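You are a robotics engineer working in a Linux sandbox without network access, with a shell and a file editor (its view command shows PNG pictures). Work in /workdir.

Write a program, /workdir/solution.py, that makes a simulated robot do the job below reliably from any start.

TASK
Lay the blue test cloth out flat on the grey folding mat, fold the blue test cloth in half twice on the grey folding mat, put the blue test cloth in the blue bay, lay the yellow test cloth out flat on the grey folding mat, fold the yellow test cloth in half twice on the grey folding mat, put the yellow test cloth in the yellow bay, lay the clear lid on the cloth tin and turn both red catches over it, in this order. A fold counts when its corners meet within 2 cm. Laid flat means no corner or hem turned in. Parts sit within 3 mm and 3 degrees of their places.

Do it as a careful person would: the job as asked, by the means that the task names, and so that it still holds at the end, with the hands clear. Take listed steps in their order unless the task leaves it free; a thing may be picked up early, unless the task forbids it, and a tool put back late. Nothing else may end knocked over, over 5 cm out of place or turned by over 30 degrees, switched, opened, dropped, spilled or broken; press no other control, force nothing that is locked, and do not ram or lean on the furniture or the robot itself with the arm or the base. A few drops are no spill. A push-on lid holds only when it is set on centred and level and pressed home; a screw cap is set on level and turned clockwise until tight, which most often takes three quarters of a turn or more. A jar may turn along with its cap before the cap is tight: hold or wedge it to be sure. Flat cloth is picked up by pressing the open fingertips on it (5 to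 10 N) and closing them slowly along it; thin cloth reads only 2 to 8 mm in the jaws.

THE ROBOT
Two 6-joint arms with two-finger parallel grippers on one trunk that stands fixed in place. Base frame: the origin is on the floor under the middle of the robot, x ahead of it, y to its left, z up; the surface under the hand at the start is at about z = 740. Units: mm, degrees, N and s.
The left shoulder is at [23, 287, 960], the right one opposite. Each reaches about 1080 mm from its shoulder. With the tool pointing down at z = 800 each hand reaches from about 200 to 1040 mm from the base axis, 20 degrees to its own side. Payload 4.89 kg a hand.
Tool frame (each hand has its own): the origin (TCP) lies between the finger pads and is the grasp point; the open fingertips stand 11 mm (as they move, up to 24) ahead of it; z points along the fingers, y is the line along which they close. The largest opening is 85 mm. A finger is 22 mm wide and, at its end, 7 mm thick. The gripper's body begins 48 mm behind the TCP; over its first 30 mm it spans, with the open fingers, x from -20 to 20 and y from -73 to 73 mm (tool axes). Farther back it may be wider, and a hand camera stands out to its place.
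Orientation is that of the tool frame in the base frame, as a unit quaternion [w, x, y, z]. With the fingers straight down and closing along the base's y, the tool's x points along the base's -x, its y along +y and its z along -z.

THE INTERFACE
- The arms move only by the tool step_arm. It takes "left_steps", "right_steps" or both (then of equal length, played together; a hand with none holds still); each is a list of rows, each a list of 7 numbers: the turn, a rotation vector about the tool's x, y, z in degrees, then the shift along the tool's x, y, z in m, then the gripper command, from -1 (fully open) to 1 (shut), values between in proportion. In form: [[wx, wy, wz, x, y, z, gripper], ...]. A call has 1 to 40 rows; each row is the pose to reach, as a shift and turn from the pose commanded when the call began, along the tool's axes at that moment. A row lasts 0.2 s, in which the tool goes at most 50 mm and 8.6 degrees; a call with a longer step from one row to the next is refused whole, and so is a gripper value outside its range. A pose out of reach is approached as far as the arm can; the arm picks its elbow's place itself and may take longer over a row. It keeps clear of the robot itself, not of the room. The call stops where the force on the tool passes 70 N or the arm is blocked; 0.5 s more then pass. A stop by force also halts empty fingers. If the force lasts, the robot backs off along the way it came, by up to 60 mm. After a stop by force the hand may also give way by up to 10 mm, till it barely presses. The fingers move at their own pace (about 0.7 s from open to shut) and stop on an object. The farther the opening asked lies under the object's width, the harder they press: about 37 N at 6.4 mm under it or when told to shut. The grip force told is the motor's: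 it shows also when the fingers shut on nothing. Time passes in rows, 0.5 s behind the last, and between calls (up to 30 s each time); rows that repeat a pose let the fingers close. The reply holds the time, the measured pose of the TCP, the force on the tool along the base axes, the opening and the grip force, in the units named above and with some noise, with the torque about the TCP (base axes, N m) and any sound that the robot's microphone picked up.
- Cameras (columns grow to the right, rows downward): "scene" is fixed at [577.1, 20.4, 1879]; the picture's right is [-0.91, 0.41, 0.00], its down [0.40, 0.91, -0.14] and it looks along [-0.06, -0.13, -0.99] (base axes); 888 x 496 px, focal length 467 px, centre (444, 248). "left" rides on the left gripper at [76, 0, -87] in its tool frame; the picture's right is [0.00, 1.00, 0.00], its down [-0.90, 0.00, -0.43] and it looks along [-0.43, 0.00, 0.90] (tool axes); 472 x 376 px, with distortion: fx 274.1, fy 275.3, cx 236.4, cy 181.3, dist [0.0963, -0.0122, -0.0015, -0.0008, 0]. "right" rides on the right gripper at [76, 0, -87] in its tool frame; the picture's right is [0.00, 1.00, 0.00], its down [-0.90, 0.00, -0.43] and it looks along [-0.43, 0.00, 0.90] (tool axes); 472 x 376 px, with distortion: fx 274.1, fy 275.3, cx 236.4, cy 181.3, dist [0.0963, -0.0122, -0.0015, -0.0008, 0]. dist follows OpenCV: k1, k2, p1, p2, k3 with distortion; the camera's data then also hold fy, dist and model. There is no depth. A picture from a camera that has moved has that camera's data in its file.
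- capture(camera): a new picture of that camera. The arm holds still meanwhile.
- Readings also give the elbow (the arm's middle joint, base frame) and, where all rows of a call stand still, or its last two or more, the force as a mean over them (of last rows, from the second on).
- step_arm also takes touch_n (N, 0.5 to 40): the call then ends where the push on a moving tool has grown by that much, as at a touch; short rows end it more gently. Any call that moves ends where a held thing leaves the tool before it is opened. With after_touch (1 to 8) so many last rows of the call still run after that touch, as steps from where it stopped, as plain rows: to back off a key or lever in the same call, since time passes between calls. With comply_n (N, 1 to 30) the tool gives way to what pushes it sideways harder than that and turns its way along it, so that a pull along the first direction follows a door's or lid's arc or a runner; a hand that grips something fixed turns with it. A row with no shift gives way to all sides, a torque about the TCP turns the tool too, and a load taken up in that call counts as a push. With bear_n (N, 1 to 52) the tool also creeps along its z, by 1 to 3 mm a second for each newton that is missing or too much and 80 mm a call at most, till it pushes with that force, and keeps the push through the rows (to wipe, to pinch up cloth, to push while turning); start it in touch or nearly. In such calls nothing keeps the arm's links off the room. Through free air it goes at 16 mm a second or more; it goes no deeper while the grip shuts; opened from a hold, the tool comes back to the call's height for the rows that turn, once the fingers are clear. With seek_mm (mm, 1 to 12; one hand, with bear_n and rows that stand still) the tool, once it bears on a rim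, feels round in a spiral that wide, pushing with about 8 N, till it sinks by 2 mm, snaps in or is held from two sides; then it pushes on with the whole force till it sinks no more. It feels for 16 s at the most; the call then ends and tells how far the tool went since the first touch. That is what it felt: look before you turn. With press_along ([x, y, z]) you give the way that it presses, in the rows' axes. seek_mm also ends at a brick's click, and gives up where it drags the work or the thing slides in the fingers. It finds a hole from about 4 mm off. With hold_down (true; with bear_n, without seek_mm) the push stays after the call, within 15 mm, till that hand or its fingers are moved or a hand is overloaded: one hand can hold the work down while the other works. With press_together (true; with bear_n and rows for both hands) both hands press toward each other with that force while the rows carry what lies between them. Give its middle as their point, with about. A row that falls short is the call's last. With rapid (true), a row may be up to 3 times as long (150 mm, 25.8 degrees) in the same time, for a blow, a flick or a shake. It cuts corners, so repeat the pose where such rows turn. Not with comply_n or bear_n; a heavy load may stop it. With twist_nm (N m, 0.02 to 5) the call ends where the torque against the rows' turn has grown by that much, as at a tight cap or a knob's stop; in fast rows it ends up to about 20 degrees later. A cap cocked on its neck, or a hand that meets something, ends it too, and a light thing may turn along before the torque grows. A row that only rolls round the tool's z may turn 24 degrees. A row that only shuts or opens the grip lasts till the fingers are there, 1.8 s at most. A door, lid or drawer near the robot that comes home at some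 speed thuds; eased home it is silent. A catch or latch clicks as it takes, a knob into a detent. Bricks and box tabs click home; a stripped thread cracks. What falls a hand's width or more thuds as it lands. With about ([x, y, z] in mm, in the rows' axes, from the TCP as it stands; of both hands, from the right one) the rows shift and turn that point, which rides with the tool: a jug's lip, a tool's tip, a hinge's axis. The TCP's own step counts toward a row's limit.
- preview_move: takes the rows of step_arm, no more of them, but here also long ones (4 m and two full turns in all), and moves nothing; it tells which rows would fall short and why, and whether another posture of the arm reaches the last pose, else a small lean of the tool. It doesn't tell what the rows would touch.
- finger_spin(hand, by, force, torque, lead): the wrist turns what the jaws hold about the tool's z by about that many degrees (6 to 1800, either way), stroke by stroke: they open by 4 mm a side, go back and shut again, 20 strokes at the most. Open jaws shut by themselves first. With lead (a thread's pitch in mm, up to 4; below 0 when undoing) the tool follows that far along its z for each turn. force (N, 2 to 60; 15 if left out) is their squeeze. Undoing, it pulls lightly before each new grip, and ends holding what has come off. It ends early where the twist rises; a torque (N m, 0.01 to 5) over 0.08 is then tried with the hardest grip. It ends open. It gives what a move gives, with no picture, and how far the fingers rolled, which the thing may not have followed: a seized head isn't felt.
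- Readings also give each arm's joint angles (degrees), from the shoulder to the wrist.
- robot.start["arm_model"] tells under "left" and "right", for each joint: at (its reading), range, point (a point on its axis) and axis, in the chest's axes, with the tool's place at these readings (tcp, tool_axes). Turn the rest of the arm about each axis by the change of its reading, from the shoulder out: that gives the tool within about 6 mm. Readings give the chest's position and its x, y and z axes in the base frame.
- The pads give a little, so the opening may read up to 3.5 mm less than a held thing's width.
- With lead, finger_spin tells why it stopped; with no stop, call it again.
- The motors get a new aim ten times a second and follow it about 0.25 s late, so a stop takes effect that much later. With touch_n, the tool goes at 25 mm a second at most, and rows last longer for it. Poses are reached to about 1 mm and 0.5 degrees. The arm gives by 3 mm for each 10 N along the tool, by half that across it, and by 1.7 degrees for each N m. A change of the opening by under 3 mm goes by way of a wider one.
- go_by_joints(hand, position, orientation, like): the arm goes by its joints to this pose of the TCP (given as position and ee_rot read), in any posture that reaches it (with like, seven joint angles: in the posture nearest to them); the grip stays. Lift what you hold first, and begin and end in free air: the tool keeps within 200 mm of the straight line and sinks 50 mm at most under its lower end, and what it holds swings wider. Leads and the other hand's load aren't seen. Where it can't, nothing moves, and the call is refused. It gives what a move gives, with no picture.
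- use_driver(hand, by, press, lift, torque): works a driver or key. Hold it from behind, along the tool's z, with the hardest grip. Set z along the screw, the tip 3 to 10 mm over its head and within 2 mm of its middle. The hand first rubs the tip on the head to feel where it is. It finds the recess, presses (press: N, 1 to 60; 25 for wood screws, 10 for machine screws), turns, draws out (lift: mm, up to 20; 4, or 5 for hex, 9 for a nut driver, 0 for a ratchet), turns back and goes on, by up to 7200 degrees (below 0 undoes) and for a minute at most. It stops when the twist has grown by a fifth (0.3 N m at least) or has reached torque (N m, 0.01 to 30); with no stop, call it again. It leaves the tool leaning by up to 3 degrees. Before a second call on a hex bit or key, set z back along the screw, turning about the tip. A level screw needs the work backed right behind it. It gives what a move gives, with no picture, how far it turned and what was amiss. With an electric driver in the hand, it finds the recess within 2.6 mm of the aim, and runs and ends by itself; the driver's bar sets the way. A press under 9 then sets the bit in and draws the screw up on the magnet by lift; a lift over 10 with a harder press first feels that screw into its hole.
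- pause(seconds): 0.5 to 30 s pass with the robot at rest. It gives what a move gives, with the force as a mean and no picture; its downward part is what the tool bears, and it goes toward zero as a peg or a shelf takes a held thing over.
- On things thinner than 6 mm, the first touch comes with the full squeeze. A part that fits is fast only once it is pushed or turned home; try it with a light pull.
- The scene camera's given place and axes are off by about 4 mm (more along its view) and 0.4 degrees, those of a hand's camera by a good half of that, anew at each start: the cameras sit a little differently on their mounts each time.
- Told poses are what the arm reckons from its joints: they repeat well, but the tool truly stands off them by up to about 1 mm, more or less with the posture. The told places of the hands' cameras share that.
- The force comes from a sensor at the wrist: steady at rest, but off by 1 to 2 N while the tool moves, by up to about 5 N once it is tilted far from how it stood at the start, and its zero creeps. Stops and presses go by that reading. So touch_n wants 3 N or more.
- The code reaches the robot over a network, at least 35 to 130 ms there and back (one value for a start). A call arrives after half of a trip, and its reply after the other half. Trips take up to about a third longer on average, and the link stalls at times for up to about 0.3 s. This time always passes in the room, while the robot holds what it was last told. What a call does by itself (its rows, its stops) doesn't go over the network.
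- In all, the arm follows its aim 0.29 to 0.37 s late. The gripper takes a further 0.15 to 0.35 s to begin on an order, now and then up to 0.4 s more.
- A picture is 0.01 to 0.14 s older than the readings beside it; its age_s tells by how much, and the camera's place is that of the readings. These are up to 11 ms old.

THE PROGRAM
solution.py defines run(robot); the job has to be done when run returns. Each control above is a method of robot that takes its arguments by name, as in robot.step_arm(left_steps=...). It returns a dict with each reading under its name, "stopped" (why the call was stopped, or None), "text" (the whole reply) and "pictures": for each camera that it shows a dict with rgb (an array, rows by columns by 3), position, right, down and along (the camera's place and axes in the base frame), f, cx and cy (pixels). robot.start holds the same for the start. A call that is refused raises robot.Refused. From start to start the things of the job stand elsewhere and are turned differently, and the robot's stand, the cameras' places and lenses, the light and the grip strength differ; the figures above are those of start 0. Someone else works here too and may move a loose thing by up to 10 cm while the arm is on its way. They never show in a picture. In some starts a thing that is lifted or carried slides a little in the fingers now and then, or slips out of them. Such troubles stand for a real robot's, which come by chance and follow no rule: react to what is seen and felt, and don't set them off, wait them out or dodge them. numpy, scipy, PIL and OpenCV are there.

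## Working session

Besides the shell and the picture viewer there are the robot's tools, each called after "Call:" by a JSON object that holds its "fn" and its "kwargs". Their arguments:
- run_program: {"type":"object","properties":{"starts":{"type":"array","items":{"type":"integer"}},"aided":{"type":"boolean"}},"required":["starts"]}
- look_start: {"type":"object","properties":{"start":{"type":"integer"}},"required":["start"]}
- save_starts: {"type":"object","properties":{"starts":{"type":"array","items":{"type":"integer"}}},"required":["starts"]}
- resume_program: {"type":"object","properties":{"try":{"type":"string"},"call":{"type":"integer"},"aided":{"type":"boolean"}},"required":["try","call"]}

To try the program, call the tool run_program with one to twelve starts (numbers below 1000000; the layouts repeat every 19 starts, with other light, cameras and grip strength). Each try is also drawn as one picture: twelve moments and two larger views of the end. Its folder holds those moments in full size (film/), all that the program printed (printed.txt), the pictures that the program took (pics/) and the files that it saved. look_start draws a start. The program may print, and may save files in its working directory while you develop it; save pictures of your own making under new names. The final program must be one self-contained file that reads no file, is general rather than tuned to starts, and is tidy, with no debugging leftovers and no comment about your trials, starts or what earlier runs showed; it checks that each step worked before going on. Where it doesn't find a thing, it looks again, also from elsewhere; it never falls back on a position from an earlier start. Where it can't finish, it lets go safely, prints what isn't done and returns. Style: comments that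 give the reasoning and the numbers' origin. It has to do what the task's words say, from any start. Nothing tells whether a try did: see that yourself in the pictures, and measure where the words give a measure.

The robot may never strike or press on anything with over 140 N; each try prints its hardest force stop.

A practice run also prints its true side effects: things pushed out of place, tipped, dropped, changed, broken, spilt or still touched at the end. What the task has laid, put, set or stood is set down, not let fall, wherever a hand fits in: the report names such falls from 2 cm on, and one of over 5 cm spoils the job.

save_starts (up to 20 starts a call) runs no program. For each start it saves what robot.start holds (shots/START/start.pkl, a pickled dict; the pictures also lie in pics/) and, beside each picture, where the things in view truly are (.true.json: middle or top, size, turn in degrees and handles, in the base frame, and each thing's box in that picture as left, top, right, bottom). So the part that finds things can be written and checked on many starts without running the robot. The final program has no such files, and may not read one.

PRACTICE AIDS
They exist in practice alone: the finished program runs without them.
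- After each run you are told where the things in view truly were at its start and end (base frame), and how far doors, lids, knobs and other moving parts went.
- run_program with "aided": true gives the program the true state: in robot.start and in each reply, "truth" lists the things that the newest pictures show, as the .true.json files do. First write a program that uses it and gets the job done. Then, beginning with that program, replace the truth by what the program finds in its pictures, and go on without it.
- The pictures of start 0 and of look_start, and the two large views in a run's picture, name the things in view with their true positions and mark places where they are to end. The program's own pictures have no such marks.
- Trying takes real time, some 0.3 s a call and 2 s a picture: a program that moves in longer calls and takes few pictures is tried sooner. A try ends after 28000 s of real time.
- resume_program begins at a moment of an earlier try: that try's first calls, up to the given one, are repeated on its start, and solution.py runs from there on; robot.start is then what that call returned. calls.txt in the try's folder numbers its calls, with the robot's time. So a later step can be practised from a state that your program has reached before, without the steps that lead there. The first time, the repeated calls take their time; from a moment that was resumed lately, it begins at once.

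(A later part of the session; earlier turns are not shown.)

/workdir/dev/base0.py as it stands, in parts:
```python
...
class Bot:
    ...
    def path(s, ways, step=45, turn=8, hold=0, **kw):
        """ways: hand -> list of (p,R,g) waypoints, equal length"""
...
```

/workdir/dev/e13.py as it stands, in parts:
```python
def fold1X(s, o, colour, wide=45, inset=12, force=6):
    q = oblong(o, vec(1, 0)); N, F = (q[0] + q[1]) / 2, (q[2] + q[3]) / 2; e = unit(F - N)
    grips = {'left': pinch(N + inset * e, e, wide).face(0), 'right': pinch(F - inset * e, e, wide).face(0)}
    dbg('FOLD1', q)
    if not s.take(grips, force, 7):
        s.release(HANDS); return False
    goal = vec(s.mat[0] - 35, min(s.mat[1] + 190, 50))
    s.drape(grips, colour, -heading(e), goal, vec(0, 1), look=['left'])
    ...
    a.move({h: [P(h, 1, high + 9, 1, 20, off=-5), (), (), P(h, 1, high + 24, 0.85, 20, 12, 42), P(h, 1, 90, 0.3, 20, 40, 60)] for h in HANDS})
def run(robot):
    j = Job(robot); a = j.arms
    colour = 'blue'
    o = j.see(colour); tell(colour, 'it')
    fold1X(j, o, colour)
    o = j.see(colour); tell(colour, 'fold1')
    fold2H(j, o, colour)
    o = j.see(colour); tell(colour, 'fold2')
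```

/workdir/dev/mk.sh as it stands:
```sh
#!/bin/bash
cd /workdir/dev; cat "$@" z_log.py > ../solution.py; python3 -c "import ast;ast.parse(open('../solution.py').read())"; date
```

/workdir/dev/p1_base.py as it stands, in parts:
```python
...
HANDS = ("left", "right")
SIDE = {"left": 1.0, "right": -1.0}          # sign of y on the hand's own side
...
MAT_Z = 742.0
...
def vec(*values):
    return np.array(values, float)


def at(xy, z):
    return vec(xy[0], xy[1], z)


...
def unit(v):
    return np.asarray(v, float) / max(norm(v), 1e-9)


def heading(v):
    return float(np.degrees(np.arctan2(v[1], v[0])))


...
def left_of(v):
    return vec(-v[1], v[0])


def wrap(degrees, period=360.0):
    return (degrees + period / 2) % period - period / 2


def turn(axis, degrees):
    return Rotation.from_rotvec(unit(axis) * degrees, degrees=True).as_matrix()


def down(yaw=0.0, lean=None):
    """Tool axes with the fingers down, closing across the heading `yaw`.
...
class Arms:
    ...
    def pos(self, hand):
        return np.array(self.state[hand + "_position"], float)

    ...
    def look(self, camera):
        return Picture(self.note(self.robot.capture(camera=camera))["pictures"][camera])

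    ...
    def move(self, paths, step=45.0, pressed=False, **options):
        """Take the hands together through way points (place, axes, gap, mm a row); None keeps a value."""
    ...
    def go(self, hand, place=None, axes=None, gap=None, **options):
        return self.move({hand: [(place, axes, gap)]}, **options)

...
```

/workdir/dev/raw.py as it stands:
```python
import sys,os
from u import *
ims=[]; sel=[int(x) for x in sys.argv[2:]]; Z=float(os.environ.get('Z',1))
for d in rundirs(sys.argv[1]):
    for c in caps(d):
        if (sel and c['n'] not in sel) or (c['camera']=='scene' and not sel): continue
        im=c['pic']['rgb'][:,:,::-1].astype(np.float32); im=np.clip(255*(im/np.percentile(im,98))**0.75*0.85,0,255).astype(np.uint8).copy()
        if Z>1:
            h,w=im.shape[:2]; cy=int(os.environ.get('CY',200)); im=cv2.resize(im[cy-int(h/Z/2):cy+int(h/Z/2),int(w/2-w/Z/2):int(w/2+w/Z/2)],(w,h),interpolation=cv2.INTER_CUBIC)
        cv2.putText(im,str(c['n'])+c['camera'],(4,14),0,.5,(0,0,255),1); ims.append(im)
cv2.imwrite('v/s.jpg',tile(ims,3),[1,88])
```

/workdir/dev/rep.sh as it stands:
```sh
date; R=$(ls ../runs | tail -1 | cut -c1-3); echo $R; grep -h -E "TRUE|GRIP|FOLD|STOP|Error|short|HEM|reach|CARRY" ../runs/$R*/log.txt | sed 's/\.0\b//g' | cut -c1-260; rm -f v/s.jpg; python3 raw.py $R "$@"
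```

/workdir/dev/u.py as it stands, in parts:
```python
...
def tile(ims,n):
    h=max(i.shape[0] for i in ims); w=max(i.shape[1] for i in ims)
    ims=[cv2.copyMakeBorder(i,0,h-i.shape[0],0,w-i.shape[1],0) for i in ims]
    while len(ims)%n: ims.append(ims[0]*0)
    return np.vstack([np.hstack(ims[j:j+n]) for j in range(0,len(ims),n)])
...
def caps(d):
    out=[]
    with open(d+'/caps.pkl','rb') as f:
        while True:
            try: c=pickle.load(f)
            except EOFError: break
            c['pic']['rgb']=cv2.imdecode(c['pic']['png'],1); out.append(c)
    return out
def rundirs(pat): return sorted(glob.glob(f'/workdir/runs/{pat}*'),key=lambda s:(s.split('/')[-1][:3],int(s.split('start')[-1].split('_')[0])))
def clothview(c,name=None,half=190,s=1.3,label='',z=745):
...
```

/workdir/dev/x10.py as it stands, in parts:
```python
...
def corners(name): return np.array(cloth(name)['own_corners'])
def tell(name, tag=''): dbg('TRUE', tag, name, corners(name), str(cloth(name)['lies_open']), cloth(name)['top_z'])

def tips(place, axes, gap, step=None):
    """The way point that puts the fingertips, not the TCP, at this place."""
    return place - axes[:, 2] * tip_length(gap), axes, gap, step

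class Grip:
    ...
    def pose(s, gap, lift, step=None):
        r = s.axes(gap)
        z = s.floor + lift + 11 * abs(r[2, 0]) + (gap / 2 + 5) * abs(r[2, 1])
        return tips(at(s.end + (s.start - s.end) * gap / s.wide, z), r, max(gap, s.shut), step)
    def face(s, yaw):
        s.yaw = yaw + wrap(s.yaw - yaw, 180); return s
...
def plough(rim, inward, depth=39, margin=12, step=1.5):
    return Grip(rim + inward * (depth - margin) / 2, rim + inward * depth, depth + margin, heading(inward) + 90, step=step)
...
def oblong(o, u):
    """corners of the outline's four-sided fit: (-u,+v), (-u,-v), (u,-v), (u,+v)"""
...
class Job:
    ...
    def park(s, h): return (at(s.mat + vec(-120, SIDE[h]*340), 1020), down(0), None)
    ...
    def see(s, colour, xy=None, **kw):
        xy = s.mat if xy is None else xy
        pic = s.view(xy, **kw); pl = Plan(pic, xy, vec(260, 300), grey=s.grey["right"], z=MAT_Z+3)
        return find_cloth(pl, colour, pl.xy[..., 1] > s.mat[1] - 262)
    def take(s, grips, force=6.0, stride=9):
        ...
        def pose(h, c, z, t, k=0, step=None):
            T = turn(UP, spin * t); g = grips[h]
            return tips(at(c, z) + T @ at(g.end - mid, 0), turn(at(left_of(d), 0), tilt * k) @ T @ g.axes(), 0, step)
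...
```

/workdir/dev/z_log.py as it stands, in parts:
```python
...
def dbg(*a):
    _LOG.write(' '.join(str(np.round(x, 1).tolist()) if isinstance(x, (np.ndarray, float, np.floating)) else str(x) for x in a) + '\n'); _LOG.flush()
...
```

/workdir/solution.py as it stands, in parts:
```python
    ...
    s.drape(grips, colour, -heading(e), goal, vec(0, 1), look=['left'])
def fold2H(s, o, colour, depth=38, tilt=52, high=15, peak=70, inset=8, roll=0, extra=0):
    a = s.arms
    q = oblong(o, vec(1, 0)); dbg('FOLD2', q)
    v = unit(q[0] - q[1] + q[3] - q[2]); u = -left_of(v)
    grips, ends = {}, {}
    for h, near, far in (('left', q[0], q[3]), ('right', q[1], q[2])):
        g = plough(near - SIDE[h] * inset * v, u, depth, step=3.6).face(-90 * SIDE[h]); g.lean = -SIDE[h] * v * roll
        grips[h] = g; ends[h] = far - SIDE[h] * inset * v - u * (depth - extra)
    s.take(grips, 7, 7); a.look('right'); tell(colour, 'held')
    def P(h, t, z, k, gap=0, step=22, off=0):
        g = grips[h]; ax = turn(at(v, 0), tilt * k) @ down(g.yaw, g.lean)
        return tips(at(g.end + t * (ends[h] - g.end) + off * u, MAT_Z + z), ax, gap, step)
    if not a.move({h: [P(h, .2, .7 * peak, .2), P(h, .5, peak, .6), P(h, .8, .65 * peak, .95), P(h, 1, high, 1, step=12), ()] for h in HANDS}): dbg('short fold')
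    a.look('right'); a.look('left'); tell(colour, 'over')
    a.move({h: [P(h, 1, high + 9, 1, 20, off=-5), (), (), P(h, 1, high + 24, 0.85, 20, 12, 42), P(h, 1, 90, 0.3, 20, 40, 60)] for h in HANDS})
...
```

View /workdir/dev/v/s.jpg

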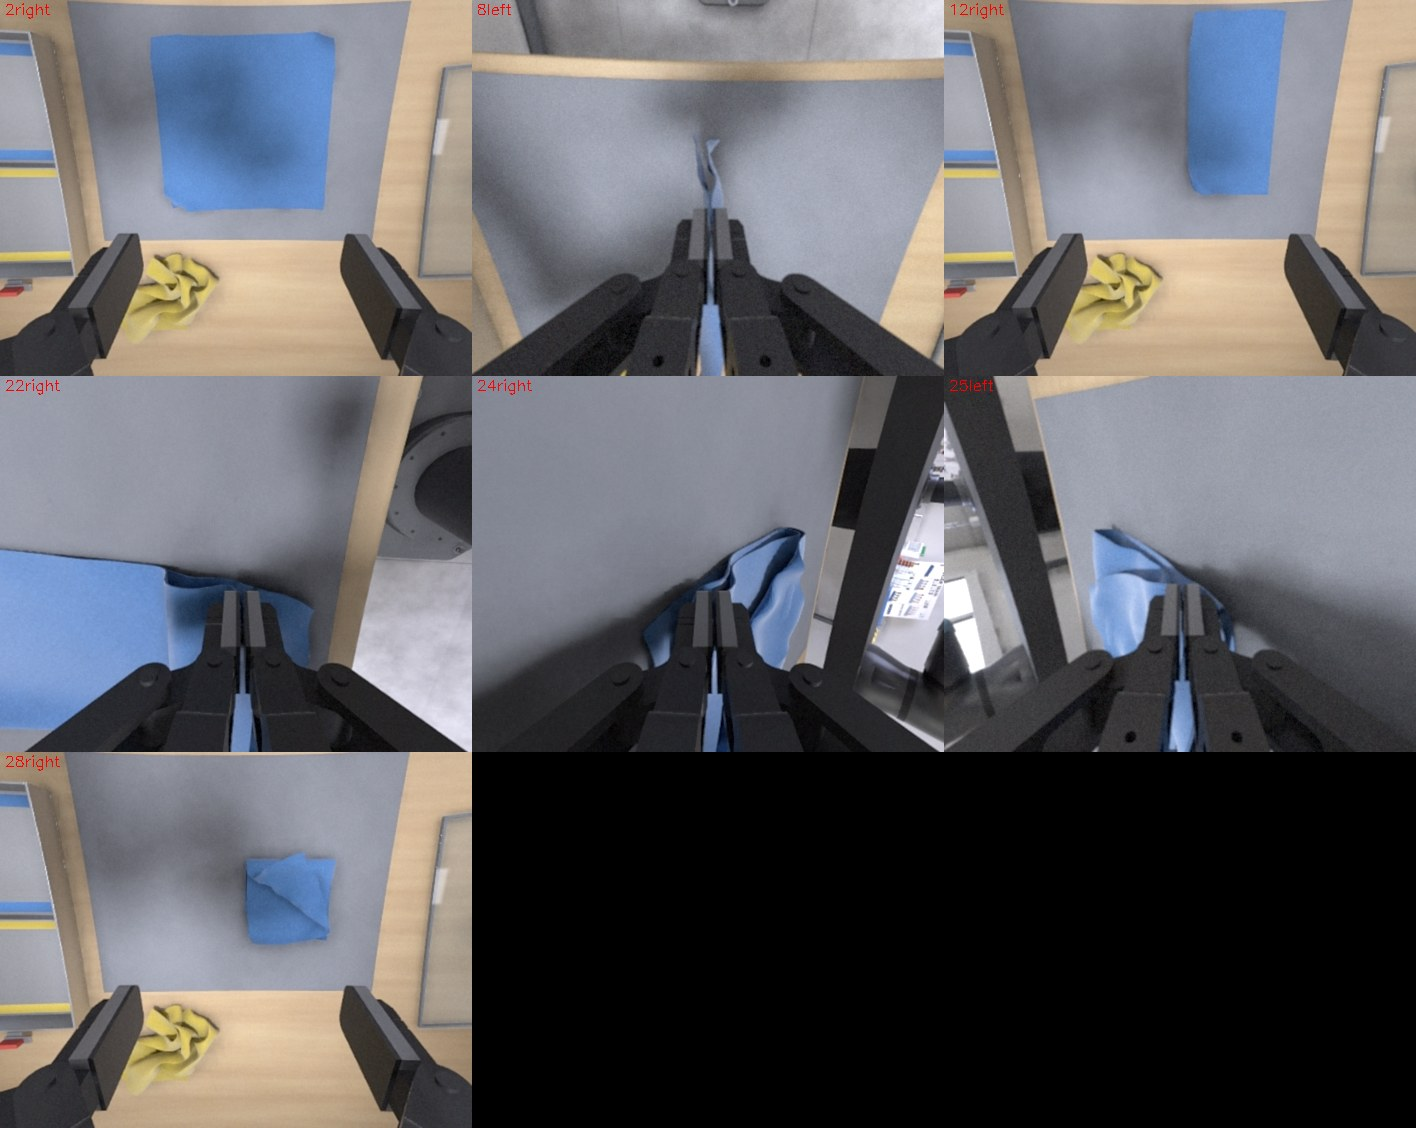

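```bash
cd /workdir/dev; python3 - <<'EOF'
s=open('e13.py').read()
s=s[:s.index('def run(robot)')].replace("goal = vec(s.mat[0] - 35,","goal = vec(s.mat[0],")
open('x13.py','w').write(s)
EOF
cat > e14.py <<'EOF'
def run(robot):
    j = Job(robot); a = j.arms
    colour = 'blue'
    o = j.see(colour)
    fold1X(j, o, colour)
    a.look('left')
    for kind, step, force in (('E', 3.6, 7), ('B', 3.6, 7), ('E', 2.5, 7), ('B', 5, 7), ('E', 5, 7), ('B', 2.5, 10), ('E', 3.6, 12)):
        c = corners(colour); idx = np.argsort(c[:, 0]); pairs = {'left': idx[:2], 'right': idx[2:]}
        grips = {}
        for h, sx in (('left', 1), ('right', -1)):
            p = c[pairs[h], :2]; tip = vec(p[:, 0].min() if sx > 0 else p[:, 0].max(), p[:, 1].mean()) - vec(sx * 3, 0)
            grips[h] = plough(tip + vec(0, 9), vec(sx, 0), 38, step=step).face(-90 * SIDE[h]) if kind == 'E' else plough(tip, unit(vec(sx, 1)), 40, step=step).face(-45 if h == 'left' else 45)
        j.take(grips, force, 7)
        a.move({h: [g.pose(0, 45)] for h, g in grips.items()}); a.look('left'); d = corners(colour)
        dbg('TRUE', kind, step, force, *[f"{h} z0={c[p, 2] - 742} z={d[p, 2] - 787} in={np.round((d[p, :2] - grips[h].end) @ unit(grips[h].end - grips[h].start))}" for h, p in pairs.items()])
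        a.move({h: [g.pose(0, 5, 20), g.pose(25, 5), g.pose(51, 5), (), g.pose(51, 60)] for h, g in grips.items()})
        a.look('left'); tell(colour, 'free')
EOF
./mk.sh p1_base.py p2_see.py x10.py x13.py e14.py
```

```text
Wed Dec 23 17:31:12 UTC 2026
```

Call:
{"fn": "resume_program", "kwargs": {"try": "009_start24", "call": 47, "aided": true}}

```text
start 24: the program ran to its end; ended at 217 s after 68 calls; force stops 0; side effects: none; picture: runs/028_start24/film.png
truly, at the start (base frame, mm): blue test cloth middle [875.0, 34.0, 754.0], its own corners [[784.0, 32.0, 741.0], [775.0, -30.0, 741.0], [936.0, -93.0, 746.0], [994.0, 109.0, 748.0]], 40% lying open; grey folding mat top [545.0, -82.0, 742.0], turned -90.0 degrees; blue bay top [500.0, -442.0, 744.0], turned -90.0 degrees; yellow test cloth middle [836.0, -211.0, 755.0], its own corners [[810.0, -181.0, 741.0], [755.0, -236.0, 756.0], [874.0, -329.0, 741.0], [922.0, -182.0, 741.0]], 32% lying open; yellow bay top [680.0, -442.0, 744.0], turned -90.0 degrees; clear tin lid middle [616.0, 320.0, 757.0], turned -86.0 degrees; cloth tin middle [590.0, -442.0, 765.0], turned -90.0 degrees; front turn catch middle [398.0, -438.0, 800.0], turned to -0.0 degrees (shut 0.0, open 90.0); back turn catch middle [782.0, -438.0, 800.0], turned to 0.0 degrees (shut 0.0, open 90.0)
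truly, at the end (base frame, mm): blue test cloth middle [554.0, -28.0, 749.0], its own corners [[435.0, -84.0, 752.0], [653.0, -53.0, 766.0], [647.0, -32.0, 747.0], [477.0, -48.0, 744.0]], 39% lying open; grey folding mat top [545.0, -82.0, 742.0], turned -90.0 degrees; blue bay top [500.0, -442.0, 744.0], turned -90.0 degrees; yellow test cloth middle [836.0, -211.0, 755.0], its own corners [[811.0, -181.0, 741.0], [755.0, -235.0, 755.0], [874.0, -329.0, 741.0], [922.0, -182.0, 741.0]], 32% lying open; yellow bay top [680.0, -442.0, 744.0], turned -90.0 degrees; clear tin lid middle [616.0, 320.0, 757.0], turned -86.0 degrees; front turn catch middle [398.0, -438.0, 800.0], turned to -0.0 degrees (shut 0.0, open 90.0); cloth tin middle [590.0, -442.0, 765.0], turned -90.0 degrees; back turn catch middle [782.0, -438.0, 800.0], turned to 0.0 degrees (shut 0.0, open 90.0)
truly, parts that move: front turn catch turns from 0 (shut) to 90 (open) degrees: -0 at the start, -0 to -0 on the way, -0 at the end; back turn catch turns from 0 (shut) to 90 (open) degrees: 0 at the start, 0 to 0 on the way, 0 at the end
```

```bash
cd /workdir/dev; bash rep.sh
```

```text
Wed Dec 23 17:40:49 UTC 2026
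028
FOLD1 [[396.2, 66], [400, -210.8], [676.4, -207.5], [669.7, 71.1]]
GRIP 2 2 press 1.3 1.7
TRUE hang blue [[396, -84, 777], [661, -73, 782], [664, -51, 777], [404, -60, 778]] 0.11 911
GRIP 2.4 2.4 press 3.3 3
TRUE E 3.6 7 left z0=[20.  1.] z=[30. -3.] in=[-6.  0.] right z0=[10.  1.] z=[14. 16.] in=[-2. -3.]
TRUE free blue [[411, -72, 761], [665, -52, 748], [674, -66, 743], [432, -52, 743]] 0.49 764
GRIP 2.4 2.4 press 2.9 3.4
TRUE B 3.6 7 left z0=[19.  1.] z=[33. -6.] in=[-4. -5.] right z0=[6. 1.] z=[14.  2.] in=[-4. -2.]
TRUE free blue [[416, -71, 767], [664, -57, 744], [676, -59, 743], [435, -47, 743]] 0.49 767
GRIP 2.4 2 press 4.3 4.4
TRUE E 2.5 7 left z0=[25.  1.] z=[36. -1.] in=[-4. -1.] right z0=[2. 1.] z=[ 1. -3.] in=[ -1. -13.]
TRUE free blue [[424, -78, 759], [664, -56, 743], [679, -60, 743], [440, -54, 743]] 0.47 776
GRIP 2 2.4 press 2.6 3.4
TRUE B 5 7 left z0=[17.  1.] z=[36. -4.] in=[-7. -3.] right z0=[1. 1.] z=[18.  1.] in=[-5. -1.]
TRUE free blue [[426, -83, 759], [661, -57, 762], [663, -41, 744], [449, -50, 743]] 0.47 768
GRIP 2.4 3.2 press 2.8 2.5
TRUE E 5 7 left z0=[17.  1.] z=[ 19. -13.] in=[-5.  4.] right z0=[20.  2.] z=[13.  0.] in=[-3.  0.]
TRUE free blue [[435, -86, 753], [658, -53, 752], [639, -54, 743], [461, -50, 743]] 0.4 772
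GRIP 2.4 2.8 press 4 3.9
TRUE B 2.5 10 left z0=[11.  1.] z=[ 15. -12.] in=[-2.  1.] right z0=[ 1. 10.] z=[ 2. 31.] in=[-0. -4.]
TRUE free blue [[436, -72, 751], [659, -54, 759], [658, -35, 743], [469, -43, 743]] 0.41 762
GRIP 1.6 2.8 press 4.8 5
TRUE E 3.6 12 left z0=[9. 1.] z=[ 17. -44.] in=[-4.  6.] right z0=[ 1. 17.] z=[ 1. 20.] in=[-1. -3.]
TRUE free blue [[435, -84, 752], [653, -53, 766], [647, -32, 747], [477, -48, 744]] 0.39 782
```

```bash
cd /workdir/dev; sed -i 's/goal = vec(s.mat\[0\],/goal = vec(s.mat[0] - 10,/; s/depth, step=3.6/depth, step=4.2/; s/inset=8, roll=0/inset=9, roll=0/' x13.py; cat > e13.py <<'EOF'
def run(robot):
    j = Job(robot); a = j.arms
    colour = 'blue'
    o = j.see(colour); tell(colour, 'it')
    fold1X(j, o, colour)
    o = j.see(colour); tell(colour, 'fold1')
    fold2H(j, o, colour)
    o = j.see(colour); tell(colour, 'fold2')
EOF
./mk.sh p1_base.py p2_see.py x10.py x13.py e13.py
```

```text
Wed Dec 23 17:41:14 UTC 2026
```

Call:
{"fn": "resume_program", "kwargs": {"try": "009_start24", "call": 47, "aided": true}}

```text
start 24: the program ran to its end; ended at 158 s after 23 calls; force stops 0; side effects: none; picture: runs/029_start24/film.png
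truly, at the start (base frame, mm): blue test cloth middle [875.0, 34.0, 754.0], its own corners [[784.0, 32.0, 741.0], [775.0, -30.0, 741.0], [936.0, -93.0, 746.0], [994.0, 109.0, 748.0]], 40% lying open; grey folding mat top [545.0, -82.0, 742.0], turned -90.0 degrees; blue bay top [500.0, -442.0, 744.0], turned -90.0 degrees; yellow test cloth middle [836.0, -211.0, 755.0], its own corners [[810.0, -181.0, 741.0], [755.0, -236.0, 756.0], [874.0, -329.0, 741.0], [922.0, -182.0, 741.0]], 32% lying open; yellow bay top [680.0, -442.0, 744.0], turned -90.0 degrees; clear tin lid middle [616.0, 320.0, 757.0], turned -86.0 degrees; cloth tin middle [590.0, -442.0, 765.0], turned -90.0 degrees; front turn catch middle [398.0, -438.0, 800.0], turned to -0.0 degrees (shut 0.0, open 90.0); back turn catch middle [782.0, -438.0, 800.0], turned to 0.0 degrees (shut 0.0, open 90.0)
truly, at the end (base frame, mm): blue test cloth middle [586.0, -10.0, 747.0], its own corners [[622.0, -80.0, 746.0], [662.0, -58.0, 755.0], [669.0, -66.0, 743.0], [602.0, -72.0, 766.0]], 31% lying open; grey folding mat top [545.0, -82.0, 742.0], turned -90.0 degrees; blue bay top [500.0, -442.0, 744.0], turned -90.0 degrees; yellow test cloth middle [836.0, -211.0, 755.0], its own corners [[811.0, -181.0, 741.0], [755.0, -235.0, 755.0], [874.0, -329.0, 741.0], [922.0, -182.0, 741.0]], 32% lying open; yellow bay top [680.0, -442.0, 744.0], turned -90.0 degrees; clear tin lid middle [616.0, 320.0, 757.0], turned -86.0 degrees
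truly, parts that move: front turn catch turns from 0 (shut) to 90 (open) degrees: -0 at the start, -0 to -0 on the way, -0 at the end; back turn catch turns from 0 (shut) to 90 (open) degrees: 0 at the start, 0 to 0 on the way, 0 at the end
```

Call:
{"fn": "resume_program", "kwargs": {"try": "009_start34", "call": 46, "aided": true}}

```text
start 34: the program ran to its end; ended at 163 s after 24 calls; force stops 0; side effects: none; picture: runs/030_start34/film.png
truly, at the start (base frame, mm): blue test cloth middle [859.0, 57.0, 754.0], its own corners [[763.0, 61.0, 741.0], [733.0, 14.0, 741.0], [908.0, -65.0, 764.0], [946.0, 132.0, 745.0]], 40% lying open; grey folding mat top [545.0, -82.0, 742.0], turned -90.0 degrees; blue bay top [500.0, -442.0, 744.0], turned -90.0 degrees; yellow test cloth middle [898.0, -245.0, 754.0], its own corners [[877.0, -188.0, 740.0], [816.0, -260.0, 754.0], [954.0, -347.0, 741.0], [977.0, -232.0, 741.0]], 28% lying open; yellow bay top [680.0, -442.0, 744.0], turned -90.0 degrees; clear tin lid middle [650.0, 274.0, 757.0], turned -84.0 degrees; front turn catch middle [398.0, -438.0, 800.0], turned to -0.0 degrees (shut 0.0, open 90.0); cloth tin middle [590.0, -442.0, 765.0], turned -90.0 degrees; back turn catch middle [782.0, -438.0, 800.0], turned to 0.0 degrees (shut 0.0, open 90.0)
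truly, at the end (base frame, mm): blue test cloth middle [602.0, -3.0, 745.0], its own corners [[651.0, -51.0, 763.0], [665.0, -60.0, 747.0], [667.0, -62.0, 746.0], [668.0, -59.0, 743.0]], 26% lying open; grey folding mat top [545.0, -82.0, 742.0], turned -90.0 degrees; blue bay top [500.0, -442.0, 744.0], turned -90.0 degrees; yellow test cloth middle [898.0, -245.0, 754.0], its own corners [[877.0, -188.0, 740.0], [816.0, -260.0, 754.0], [954.0, -347.0, 741.0], [977.0, -232.0, 741.0]], 28% lying open; yellow bay top [680.0, -442.0, 744.0], turned -90.0 degrees; clear tin lid middle [650.0, 274.0, 757.0], turned -84.0 degrees
truly, parts that move: front turn catch turns from 0 (shut) to 90 (open) degrees: -0 at the start, -0 to -0 on the way, -0 at the end; back turn catch turns from 0 (shut) to 90 (open) degrees: 0 at the start, 0 to 0 on the way, 0 at the end
```

```bash
cd /workdir/dev; grep -h -E "TRUE|GRIP|STOP|Error|short|reach" ../runs/029*/log.txt ../runs/030*/log.txt | sed 's/\.0\b//g' | cut -c1-260; rm -f v/s.jpg; python3 - <<'EOF'
from u import *
ims=[]
for r in ('029','030'):
    for d in rundirs(r):
        cs=caps(d)
        for c in cs[-4:]:
            im=c['pic']['rgb'][:,:,::-1].astype(np.float32); im=np.clip(255*(im/np.percentile(im,98))**0.75*0.85,0,255).astype(np.uint8).copy()
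            if c is cs[-1]: im=clothview(c,None,half=110,s=.58,label=r)
            ims.append(im)
cv2.imwrite('v/s.jpg',tile(ims,4),[1,85])
EOF
```

```text
TRUE it blue [[401, -211, 743], [666, -196, 749], [671, 66, 744], [405, 52, 760]] 1 760
GRIP 2 2 press 1.8 1.7
TRUE hang blue [[398, -84, 777], [662, -72, 782], [665, -49, 776], [405, -64, 778]] 0.1 911
TRUE fold1 blue [[401, -64, 755], [662, -58, 752], [670, -65, 743], [412, -50, 742]] 0.52 758
GRIP 1.6 2.8 press 2.5 3.4
TRUE held blue [[430, -63, 791], [661, -59, 753], [669, -66, 743], [426, -47, 753]] 0.47 792
[18 154s t=150.3] step_arm 17  l:[588.2, 60.4, 819] F[2, -0.6, 4.1] T[0.04, -0.13] g0/14.2 r:[588.5, -56.7, 820.1] F[-1.8, 1.5, 0.1] T[-0.12, -0.14] g2.8/6.2 STOP stopped in row 12 (left hand): the held thing left the tool; the comma
short fold
TRUE over blue [[592, -66, 818], [661, -59, 752], [669, -66, 743], [560, -49, 799]] 0.29 820
TRUE fold2 blue [[622, -80, 746], [662, -58, 755], [669, -66, 743], [602, -72, 766]] 0.31 767
TRUE it blue [[404, 67, 747], [412, -195, 752], [668, -198, 751], [670, 60, 753]] 1 758
GRIP 2.1 2.1 press 1.3 2.1
TRUE hang blue [[403, -68, 780], [417, -98, 795], [674, -64, 772], [671, -47, 782]] 0.13 908
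TRUE fold1 blue [[409, -56, 743], [409, -58, 766], [670, -66, 744], [669, -60, 743]] 0.51 766
GRIP 2.3 3.2 press 3.7 4.3
TRUE held blue [[441, -55, 763], [437, -51, 784], [666, -62, 745], [668, -59, 743]] 0.44 784
TRUE over blue [[634, -59, 758], [651, -53, 771], [666, -61, 744], [668, -59, 743]] 0.25 772
TRUE fold2 blue [[651, -51, 763], [665, -60, 747], [667, -62, 746], [668, -59, 743]] 0.26 763
```

View /workdir/dev/v/s.jpg

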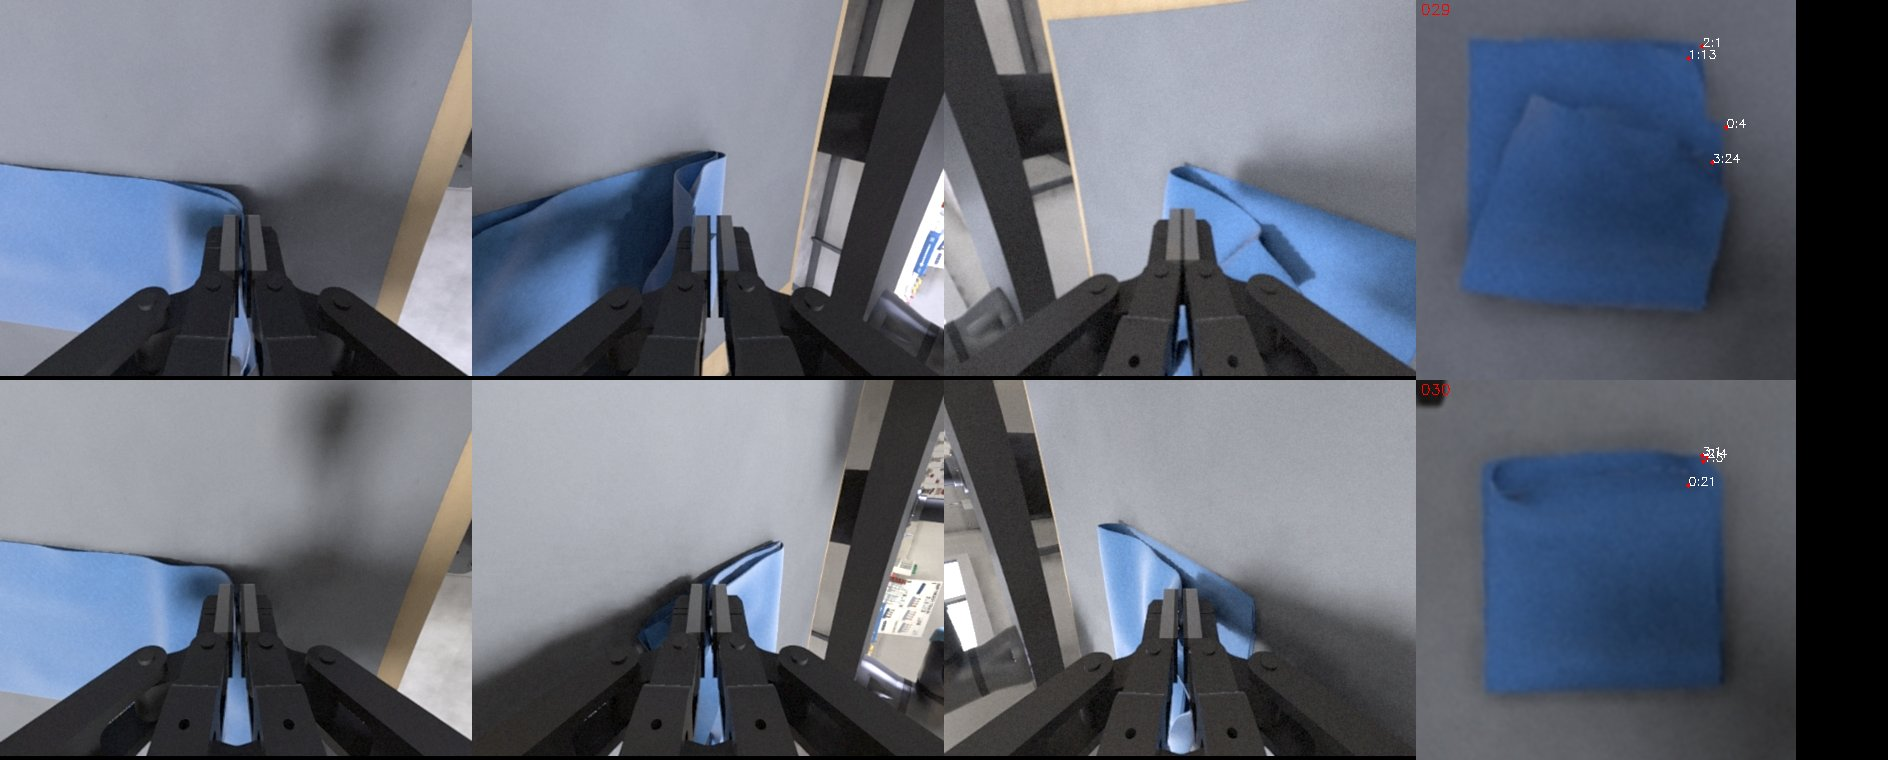

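```bash
cd /workdir/dev; cat > e15.py <<'EOF'
def run(robot):
    j = Job(robot); a = j.arms
    colour = 'blue'
    a.look('right'); tell(colour, 'it'); c = corners(colour)[:, :2]; m = c.mean(0)
    ids = {'left': 3, 'right': 1}
    inw = {h: unit(m - c[k]) for h, k in ids.items()}
    P = lambda h, d, z, st=None: tips(at(c[ids[h]] + inw[h] * d, MAT_Z + z), down(wrap(heading(inw[h]) + 90, 180)), 0, st)
    for name, d0, d1, z, hold in (('touch', 22, 6, 1, 0), ('press', 22, 6, -3, 0), ('long', 22, 6, -3, 8), ('wipe', 50, -15, -1, 0), ('hard', 20, 12, -9, 3)):
        a.move({h: [P(h, 45 if name != 'wipe' else 60, 50), P(h, max(d0, 45), 8), P(h, d0, 4, 8), P(h, d1, 3 if name != 'wipe' else z, 8), P(h, d1, z, 4), ()] for h in HANDS})
        if hold: robot.pause(seconds=hold)
        dbg('GRIP', a.force('left'), a.force('right'))
        a.move({h: [P(h, d1, 60)] for h in HANDS})
        a.look('left'); tell(colour, name)
EOF
./mk.sh p1_base.py p2_see.py x10.py x13.py e15.py
```

```text
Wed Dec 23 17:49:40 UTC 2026
```

Call:
{"fn": "resume_program", "kwargs": {"try": "009_start24", "call": 47, "aided": true}}

```text
start 24: the program ran to its end; ended at 149 s after 18 calls; force stops 1, the hardest at 70 N; side effects: none; picture: runs/031_start24/film.png
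truly, at the start (base frame, mm): blue test cloth middle [875.0, 34.0, 754.0], its own corners [[784.0, 32.0, 741.0], [775.0, -30.0, 741.0], [936.0, -93.0, 746.0], [994.0, 109.0, 748.0]], 40% lying open; grey folding mat top [545.0, -82.0, 742.0], turned -90.0 degrees; blue bay top [500.0, -442.0, 744.0], turned -90.0 degrees; yellow test cloth middle [836.0, -211.0, 755.0], its own corners [[810.0, -181.0, 741.0], [755.0, -236.0, 756.0], [874.0, -329.0, 741.0], [922.0, -182.0, 741.0]], 32% lying open; yellow bay top [680.0, -442.0, 744.0], turned -90.0 degrees; clear tin lid middle [616.0, 320.0, 757.0], turned -86.0 degrees; cloth tin middle [590.0, -442.0, 765.0], turned -90.0 degrees; front turn catch middle [398.0, -438.0, 800.0], turned to -0.0 degrees (shut 0.0, open 90.0); back turn catch middle [782.0, -438.0, 800.0], turned to 0.0 degrees (shut 0.0, open 90.0)
truly, at the end (base frame, mm): blue test cloth middle [558.0, -94.0, 743.0], its own corners [[428.0, -231.0, 743.0], [685.0, -213.0, 743.0], [691.0, 46.0, 746.0], [421.0, 37.0, 759.0]], 100% lying open; grey folding mat top [545.0, -82.0, 742.0], turned -90.0 degrees; yellow test cloth middle [836.0, -211.0, 755.0], its own corners [[811.0, -181.0, 741.0], [755.0, -235.0, 755.0], [874.0, -329.0, 741.0], [922.0, -182.0, 741.0]], 32% lying open; yellow bay top [680.0, -442.0, 744.0], turned -90.0 degrees; clear tin lid middle [616.0, 320.0, 757.0], turned -86.0 degrees; cloth tin middle [590.0, -442.0, 765.0], turned -90.0 degrees; back turn catch middle [782.0, -438.0, 800.0], turned to 0.0 degrees (shut 0.0, open 90.0)
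truly, parts that move: front turn catch turns from 0 (shut) to 90 (open) degrees: -0 at the start, -0 to -0 on the way, -0 at the end; back turn catch turns from 0 (shut) to 90 (open) degrees: 0 at the start, 0 to 0 on the way, 0 at the end
```

```bash
cd /workdir/dev; bash rep.sh
```

```text
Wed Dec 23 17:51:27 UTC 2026
031
TRUE it blue [[401, -211, 743], [666, -196, 749], [671, 66, 744], [405, 52, 760]] 1 760
GRIP [0.2, 0, -0.5] [-0.8, 1, 2.1]
TRUE touch blue [[416, -222, 743], [680, -208, 746], [681, 57, 746], [414, 44, 758]] 1 758
GRIP [-0.3, 0.2, 1.2] [-2, 0.7, 5.5]
TRUE press blue [[416, -222, 743], [679, -209, 743], [681, 57, 746], [414, 45, 758]] 1 758
GRIP [0.9, -0.4, 2.1] [-3.7, 0.2, 10]
TRUE long blue [[416, -222, 743], [677, -207, 743], [681, 57, 746], [413, 45, 758]] 1 758
GRIP [-0.3, -1.5, 1.2] [-2.4, 2.1, 4.4]
TRUE wipe blue [[428, -231, 743], [685, -213, 743], [691, 46, 746], [421, 37, 760]] 1 760
[16 76s t=148.2] pause  {'seconds': 3} STOP stopped (left hand): the force on the tool passed its limit at 70 N (t | stopped (left hand): the force on the tool passed its limit at 70 N (the readings are from after the stop); the commanded pose is now the measu
GRIP [-0.1, 1.3, 12.5] [-5.4, -1.9, 19.3]
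TRUE hard blue [[428, -231, 743], [685, -213, 743], [691, 46, 746], [421, 37, 759]] 1 759
```

```bash
cd /workdir/dev; cat > e15.py <<'EOF'
def run(robot):
    j = Job(robot); a = j.arms
    colour = 'blue'; h = 'left'
    a.look('right'); tell(colour, 'it')
    a.go('right', *j.park('right')[:2])
    for name, d1, f, hold in (('touch', 5, 3, 0), ('hold', 5, 3, 6), ('mid', 14, 10, 0), ('mid2', 24, 10, 0), ('hard', 14, 30, 0)):
        c = corners(colour)[:, :2]; m = c.mean(0); inw = unit(m - c[3]); tip = m - inw * 192
        P = lambda d, z, st=None: tips(at(tip + inw * d, MAT_Z + z), down(wrap(heading(inw) + 90, 180)), 0, st)
        a.move({h: [P(50, 50), P(50, 9), P(d1, 7, 10), ()]})
        a.move({h: [P(d1, -12, 2)]}, touch_n=f)
        if hold: robot.pause(seconds=hold)
        dbg('GRIP', a.force('left'), a.pos(h)); a.look('left'); tell(colour, 'under')
        a.move({h: [P(d1, 60)]})
        a.look('left'); tell(colour, name)
EOF
./mk.sh p1_base.py p2_see.py x10.py x13.py e15.py
```

```text
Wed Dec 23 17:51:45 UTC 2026
```

Call:
{"fn": "resume_program", "kwargs": {"try": "009_start24", "call": 47, "aided": true}}

```text
start 24: the program ran to its end; ended at 154 s after 28 calls; force stops 0; side effects: none; picture: runs/032_start24/film.png
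truly, at the start (base frame, mm): blue test cloth middle [875.0, 34.0, 754.0], its own corners [[784.0, 32.0, 741.0], [775.0, -30.0, 741.0], [936.0, -93.0, 746.0], [994.0, 109.0, 748.0]], 40% lying open; grey folding mat top [545.0, -82.0, 742.0], turned -90.0 degrees; blue bay top [500.0, -442.0, 744.0], turned -90.0 degrees; yellow test cloth middle [836.0, -211.0, 755.0], its own corners [[810.0, -181.0, 741.0], [755.0, -236.0, 756.0], [874.0, -329.0, 741.0], [922.0, -182.0, 741.0]], 32% lying open; yellow bay top [680.0, -442.0, 744.0], turned -90.0 degrees; clear tin lid middle [616.0, 320.0, 757.0], turned -86.0 degrees; cloth tin middle [590.0, -442.0, 765.0], turned -90.0 degrees; front turn catch middle [398.0, -438.0, 800.0], turned to -0.0 degrees (shut 0.0, open 90.0); back turn catch middle [782.0, -438.0, 800.0], turned to 0.0 degrees (shut 0.0, open 90.0)
truly, at the end (base frame, mm): blue test cloth middle [534.0, -73.0, 743.0], its own corners [[401.0, -211.0, 743.0], [666.0, -196.0, 749.0], [671.0, 66.0, 744.0], [402.0, 57.0, 757.0]], 100% lying open; grey folding mat top [545.0, -82.0, 742.0], turned -90.0 degrees; blue bay top [500.0, -442.0, 744.0], turned -90.0 degrees; yellow test cloth middle [836.0, -211.0, 755.0], its own corners [[811.0, -181.0, 741.0], [755.0, -235.0, 755.0], [874.0, -329.0, 741.0], [922.0, -182.0, 741.0]], 32% lying open; yellow bay top [680.0, -442.0, 744.0], turned -90.0 degrees; clear tin lid middle [616.0, 320.0, 757.0], turned -86.0 degrees; front turn catch middle [398.0, -438.0, 800.0], turned to -0.0 degrees (shut 0.0, open 90.0); cloth tin middle [590.0, -442.0, 765.0], turned -90.0 degrees; back turn catch middle [782.0, -438.0, 800.0], turned to 0.0 degrees (shut 0.0, open 90.0)
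truly, parts that move: front turn catch turns from 0 (shut) to 90 (open) degrees: -0 at the start, -0 to -0 on the way, -0 at the end; back turn catch turns from 0 (shut) to 90 (open) degrees: 0 at the start, 0 to 0 on the way, 0 at the end
```

```bash
cd /workdir/dev; bash rep.sh
```

```text
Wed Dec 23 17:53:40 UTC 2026
032
TRUE it blue [[401, -211, 743], [666, -196, 749], [671, 66, 744], [405, 52, 760]] 1 760
[4 14s t=124.2] step_arm 10 {'touch_n': 3} l:[400.9, 57.1, 767] F[-0.5, 0.1, 1.3] T[0.06, -0.08] g0/35.5 STOP stopped in row 6 (left hand): the force on the tool changed by as much
GRIP [-0.5, 0.1, 1.3] [400.9, 57.1, 767]
TRUE under blue [[401, -211, 743], [666, -196, 749], [671, 66, 744], [398, 59, 742]] 1 755
TRUE touch blue [[401, -211, 743], [666, -196, 749], [671, 66, 744], [403, 56, 758]] 1 758
[9 26s t=129.5] step_arm 10 {'touch_n': 3} l:[400.5, 58.3, 766.9] F[0.4, -0.6, 1.1] T[0.08, 0.09] g0/35.5 STOP stopped in row 5 (left hand): the force on the tool changed by as much
GRIP [0.4, -0.6, 1.1] [400.5, 58.3, 766.9]
TRUE under blue [[401, -211, 743], [666, -196, 749], [671, 66, 744], [398, 60, 742]] 1 755
TRUE hold blue [[401, -211, 743], [666, -196, 749], [671, 66, 744], [403, 56, 758]] 1 758
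[15 55s t=141.6] step_arm 10 {'touch_n': 10} l:[407.4, 51.9, 767.5] F[-0.6, -0.4, 0.5] T[0.07, -0.07] g0/35.6 STOP stopped in row 6 (left hand): the force on the tool changed by as much
GRIP [-0.6, -0.4, 0.5] [407.4, 51.9, 767.5]
TRUE under blue [[401, -211, 743], [666, -196, 749], [671, 66, 744], [398, 60, 742]] 1 755
TRUE mid blue [[401, -211, 743], [666, -196, 749], [671, 66, 744], [403, 56, 758]] 1 758
[20 68s t=146.8] step_arm 10 {'touch_n': 10} l:[414.4, 44.8, 767.3] F[0.6, 0.1, 0.6] T[-0.01, 0.08] g0/35.2 STOP stopped in row 7 (left hand): the force on the tool changed by as much
GRIP [0.6, 0.1, 0.6] [414.4, 44.8, 767.3]
TRUE under blue [[401, -211, 743], [666, -196, 749], [671, 66, 744], [398, 60, 745]] 1 755
TRUE mid2 blue [[401, -211, 743], [666, -196, 749], [671, 66, 744], [402, 57, 757]] 1 757
[25 79s t=152.6] step_arm 10 {'touch_n': 30} l:[407.2, 52.2, 766.9] F[-1.8, 0.2, 6] T[0.09, 0.06] g0/35.3 STOP stopped in row 8 (left hand): the force on the tool changed by as much
GRIP [-1.8, 0.2, 6] [407.2, 52.2, 766.9]
TRUE under blue [[401, -211, 743], [666, -196, 749], [671, 66, 744], [398, 61, 742]] 1 755
TRUE hard blue [[401, -211, 743], [666, -196, 749], [671, 66, 744], [402, 57, 757]] 1 757
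```

```bash
cd /workdir/dev; cat >> x13.py <<'EOF'
def fold2S(s, o, colour, depth=38, tilt=52, high=15, peak=75, inset=52, extra=3, h='right'):
    a = s.arms
    q = oblong(o, vec(1, 0)); dbg('FOLD2', q)
    v = unit(q[0] - q[1] + q[3] - q[2]); u = -left_of(v)
    g = plough(q[1] + inset * v, u, depth, step=4.2).face(90)
    end = q[2] + inset * v - u * (depth - extra)
    s.take({h: g}, 7, 7); a.look('right'); tell(colour, 'held')
    def P(t, z, k, gap=0, step=22, off=0):
        ax = turn(at(v, 0), tilt * k) @ down(g.yaw, g.lean)
        return tips(at(g.end + t * (end - g.end) + off * u, MAT_Z + z), ax, gap, step)
    if not a.move({h: [P(.2, .7 * peak, .2), P(.5, peak, .6), P(.8, .65 * peak, .95), P(1, high, 1, step=12), ()]}): dbg('short fold')
    a.look('right'); tell(colour, 'over')
    a.move({h: [P(1, high + 9, 1, 20, off=-5), (), (), P(1, high + 24, 0.85, 20, 12, 42), P(1, 90, 0.3, 20, 40, 60)]})
EOF
sed -i 's/fold2H/fold2S/' e13.py; ./mk.sh p1_base.py p2_see.py x10.py x13.py e13.py
cat > two.py <<'EOF'
import sys,os,re
from u import *
rs=sorted({os.path.basename(d)[:3] for d in glob.glob('/workdir/runs/*')})[-int(sys.argv[1]):]; n=int(sys.argv[2])
ims=[]
for r in rs:
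    for d in rundirs(r):
        for l in open(d+'/log.txt'):
            if re.search('TRUE|GRIP|STOP|Error|short|reach',l) and not re.search('TRUE (it|hang)',l): print(re.sub(r'\.0\b','',l.strip())[:260])
        cs=caps(d)
        for c in cs[-n:]:
            im=c['pic']['rgb'][:,:,::-1]
            if c is cs[-1]: im=clothview(c,None,half=110,s=.585,label=r)
            im=im.astype(np.float32); im=np.clip(255*(im/np.percentile(im,98))**0.75*0.85,0,255).astype(np.uint8).copy()
            ims.append(im)
cv2.imwrite('v/s.jpg',tile(ims,n),[1,85])
EOF
```

```text
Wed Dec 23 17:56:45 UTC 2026
```

Call:
{"fn": "resume_program", "kwargs": {"try": "009_start24", "call": 47, "aided": true}}

```text
start 24: the program ran to its end; ended at 156 s after 22 calls; force stops 0; side effects: none; picture: runs/033_start24/film.png
truly, at the start (base frame, mm): blue test cloth middle [875.0, 34.0, 754.0], its own corners [[784.0, 32.0, 741.0], [775.0, -30.0, 741.0], [936.0, -93.0, 746.0], [994.0, 109.0, 748.0]], 40% lying open; grey folding mat top [545.0, -82.0, 742.0], turned -90.0 degrees; blue bay top [500.0, -442.0, 744.0], turned -90.0 degrees; yellow test cloth middle [836.0, -211.0, 755.0], its own corners [[810.0, -181.0, 741.0], [755.0, -236.0, 756.0], [874.0, -329.0, 741.0], [922.0, -182.0, 741.0]], 32% lying open; yellow bay top [680.0, -442.0, 744.0], turned -90.0 degrees; clear tin lid middle [616.0, 320.0, 757.0], turned -86.0 degrees; cloth tin middle [590.0, -442.0, 765.0], turned -90.0 degrees; front turn catch middle [398.0, -438.0, 800.0], turned to -0.0 degrees (shut 0.0, open 90.0); back turn catch middle [782.0, -438.0, 800.0], turned to 0.0 degrees (shut 0.0, open 90.0)
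truly, at the end (base frame, mm): blue test cloth middle [598.0, -6.0, 746.0], its own corners [[653.0, -68.0, 751.0], [657.0, -63.0, 757.0], [668.0, -62.0, 743.0], [643.0, -65.0, 764.0]], 27% lying open; grey folding mat top [545.0, -82.0, 742.0], turned -90.0 degrees; blue bay top [500.0, -442.0, 744.0], turned -90.0 degrees; yellow test cloth middle [836.0, -211.0, 755.0], its own corners [[811.0, -181.0, 741.0], [755.0, -235.0, 755.0], [874.0, -329.0, 741.0], [922.0, -182.0, 741.0]], 32% lying open; yellow bay top [680.0, -442.0, 744.0], turned -90.0 degrees; clear tin lid middle [616.0, 320.0, 757.0], turned -86.0 degrees
truly, parts that move: front turn catch turns from 0 (shut) to 90 (open) degrees: -0 at the start, -0 to -0 on the way, -0 at the end; back turn catch turns from 0 (shut) to 90 (open) degrees: 0 at the start, 0 to 0 on the way, 0 at the end
```

Call:
{"fn": "resume_program", "kwargs": {"try": "009_start34", "call": 46, "aided": true}}

```text
start 34: the program ran to its end; ended at 160 s after 22 calls; force stops 0; side effects: none; picture: runs/034_start34/film.png
truly, at the start (base frame, mm): blue test cloth middle [859.0, 57.0, 754.0], its own corners [[763.0, 61.0, 741.0], [733.0, 14.0, 741.0], [908.0, -65.0, 764.0], [946.0, 132.0, 745.0]], 40% lying open; grey folding mat top [545.0, -82.0, 742.0], turned -90.0 degrees; blue bay top [500.0, -442.0, 744.0], turned -90.0 degrees; yellow test cloth middle [898.0, -245.0, 754.0], its own corners [[877.0, -188.0, 740.0], [816.0, -260.0, 754.0], [954.0, -347.0, 741.0], [977.0, -232.0, 741.0]], 28% lying open; yellow bay top [680.0, -442.0, 744.0], turned -90.0 degrees; clear tin lid middle [650.0, 274.0, 757.0], turned -84.0 degrees; front turn catch middle [398.0, -438.0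, 800.0], turned to -0.0 degrees (shut 0.0, open 90.0); cloth tin middle [590.0, -442.0, 765.0], turned -90.0 degrees; back turn catch middle [782.0, -438.0, 800.0], turned to 0.0 degrees (shut 0.0, open 90.0)
truly, at the end (base frame, mm): blue test cloth middle [582.0, -15.0, 748.0], its own corners [[471.0, -91.0, 745.0], [660.0, -53.0, 756.0], [670.0, -65.0, 743.0], [669.0, -61.0, 743.0]], 35% lying open; grey folding mat top [545.0, -82.0, 742.0], turned -90.0 degrees; blue bay top [500.0, -442.0, 744.0], turned -90.0 degrees; yellow test cloth middle [898.0, -245.0, 754.0], its own corners [[877.0, -188.0, 740.0], [816.0, -260.0, 754.0], [954.0, -347.0, 741.0], [977.0, -232.0, 741.0]], 28% lying open; yellow bay top [680.0, -442.0, 744.0], turned -90.0 degrees; clear tin lid middle [650.0, 274.0, 757.0], turned -84.0 degrees
truly, parts that move: front turn catch turns from 0 (shut) to 90 (open) degrees: -0 at the start, -0 to -0 on the way, -0 at the end; back turn catch turns from 0 (shut) to 90 (open) degrees: 0 at the start, 0 to 0 on the way, 0 at the end
```

```bash
cd /workdir/dev; rm -f v/s.jpg; python3 two.py 2 3
```

```text
GRIP 2 2 press 1.7 1.8
TRUE fold1 blue [[398, -65, 753], [657, -64, 758], [668, -62, 743], [404, -61, 747]] 0.51 758
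GRIP 2 press 3.1
TRUE held blue [[420, -59, 780], [656, -63, 758], [668, -62, 743], [417, -54, 756]] 0.47 780
TRUE over blue [[651, -66, 759], [656, -63, 758], [668, -62, 743], [636, -63, 773]] 0.27 773
[20 110s t=152.5] step_arm 12  r:[686.5, -16.7, 795] F[0.8, 1.3, -2.6] T[-0.11, 0.29] g20/0 | right hand out of reach, approached as far as the arm can: row 8 (row 8: joint 3 at its end (1 is at the shoulder); short by 11 mm and 1 degrees)
TRUE fold2 blue [[653, -68, 751], [657, -63, 757], [668, -62, 743], [643, -65, 764]] 0.27 764
GRIP 2.1 2.1 press 1.3 2.1
TRUE fold1 blue [[409, -56, 743], [409, -58, 766], [670, -66, 744], [669, -60, 743]] 0.51 766
GRIP 10.8 press 3
TRUE held blue [[427, -58, 764], [429, -55, 785], [670, -65, 743], [669, -60, 743]] 0.48 785
TRUE over blue [[471, -90, 745], [654, -59, 771], [670, -65, 743], [669, -60, 743]] 0.35 780
[20 102s t=156.6] step_arm 12  r:[685.3, -23, 795] F[-0.6, -0.3, -0.7] T[-0.01, -0.08] g20.5/0.1 | right hand out of reach, approached as far as the arm can: row 8 (row 8: joint 3 at its end (1 is at the shoulder); short by 11 mm and 1 degrees)
TRUE fold2 blue [[471, -91, 745], [660, -53, 756], [670, -65, 743], [669, -61, 743]] 0.35 776
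```

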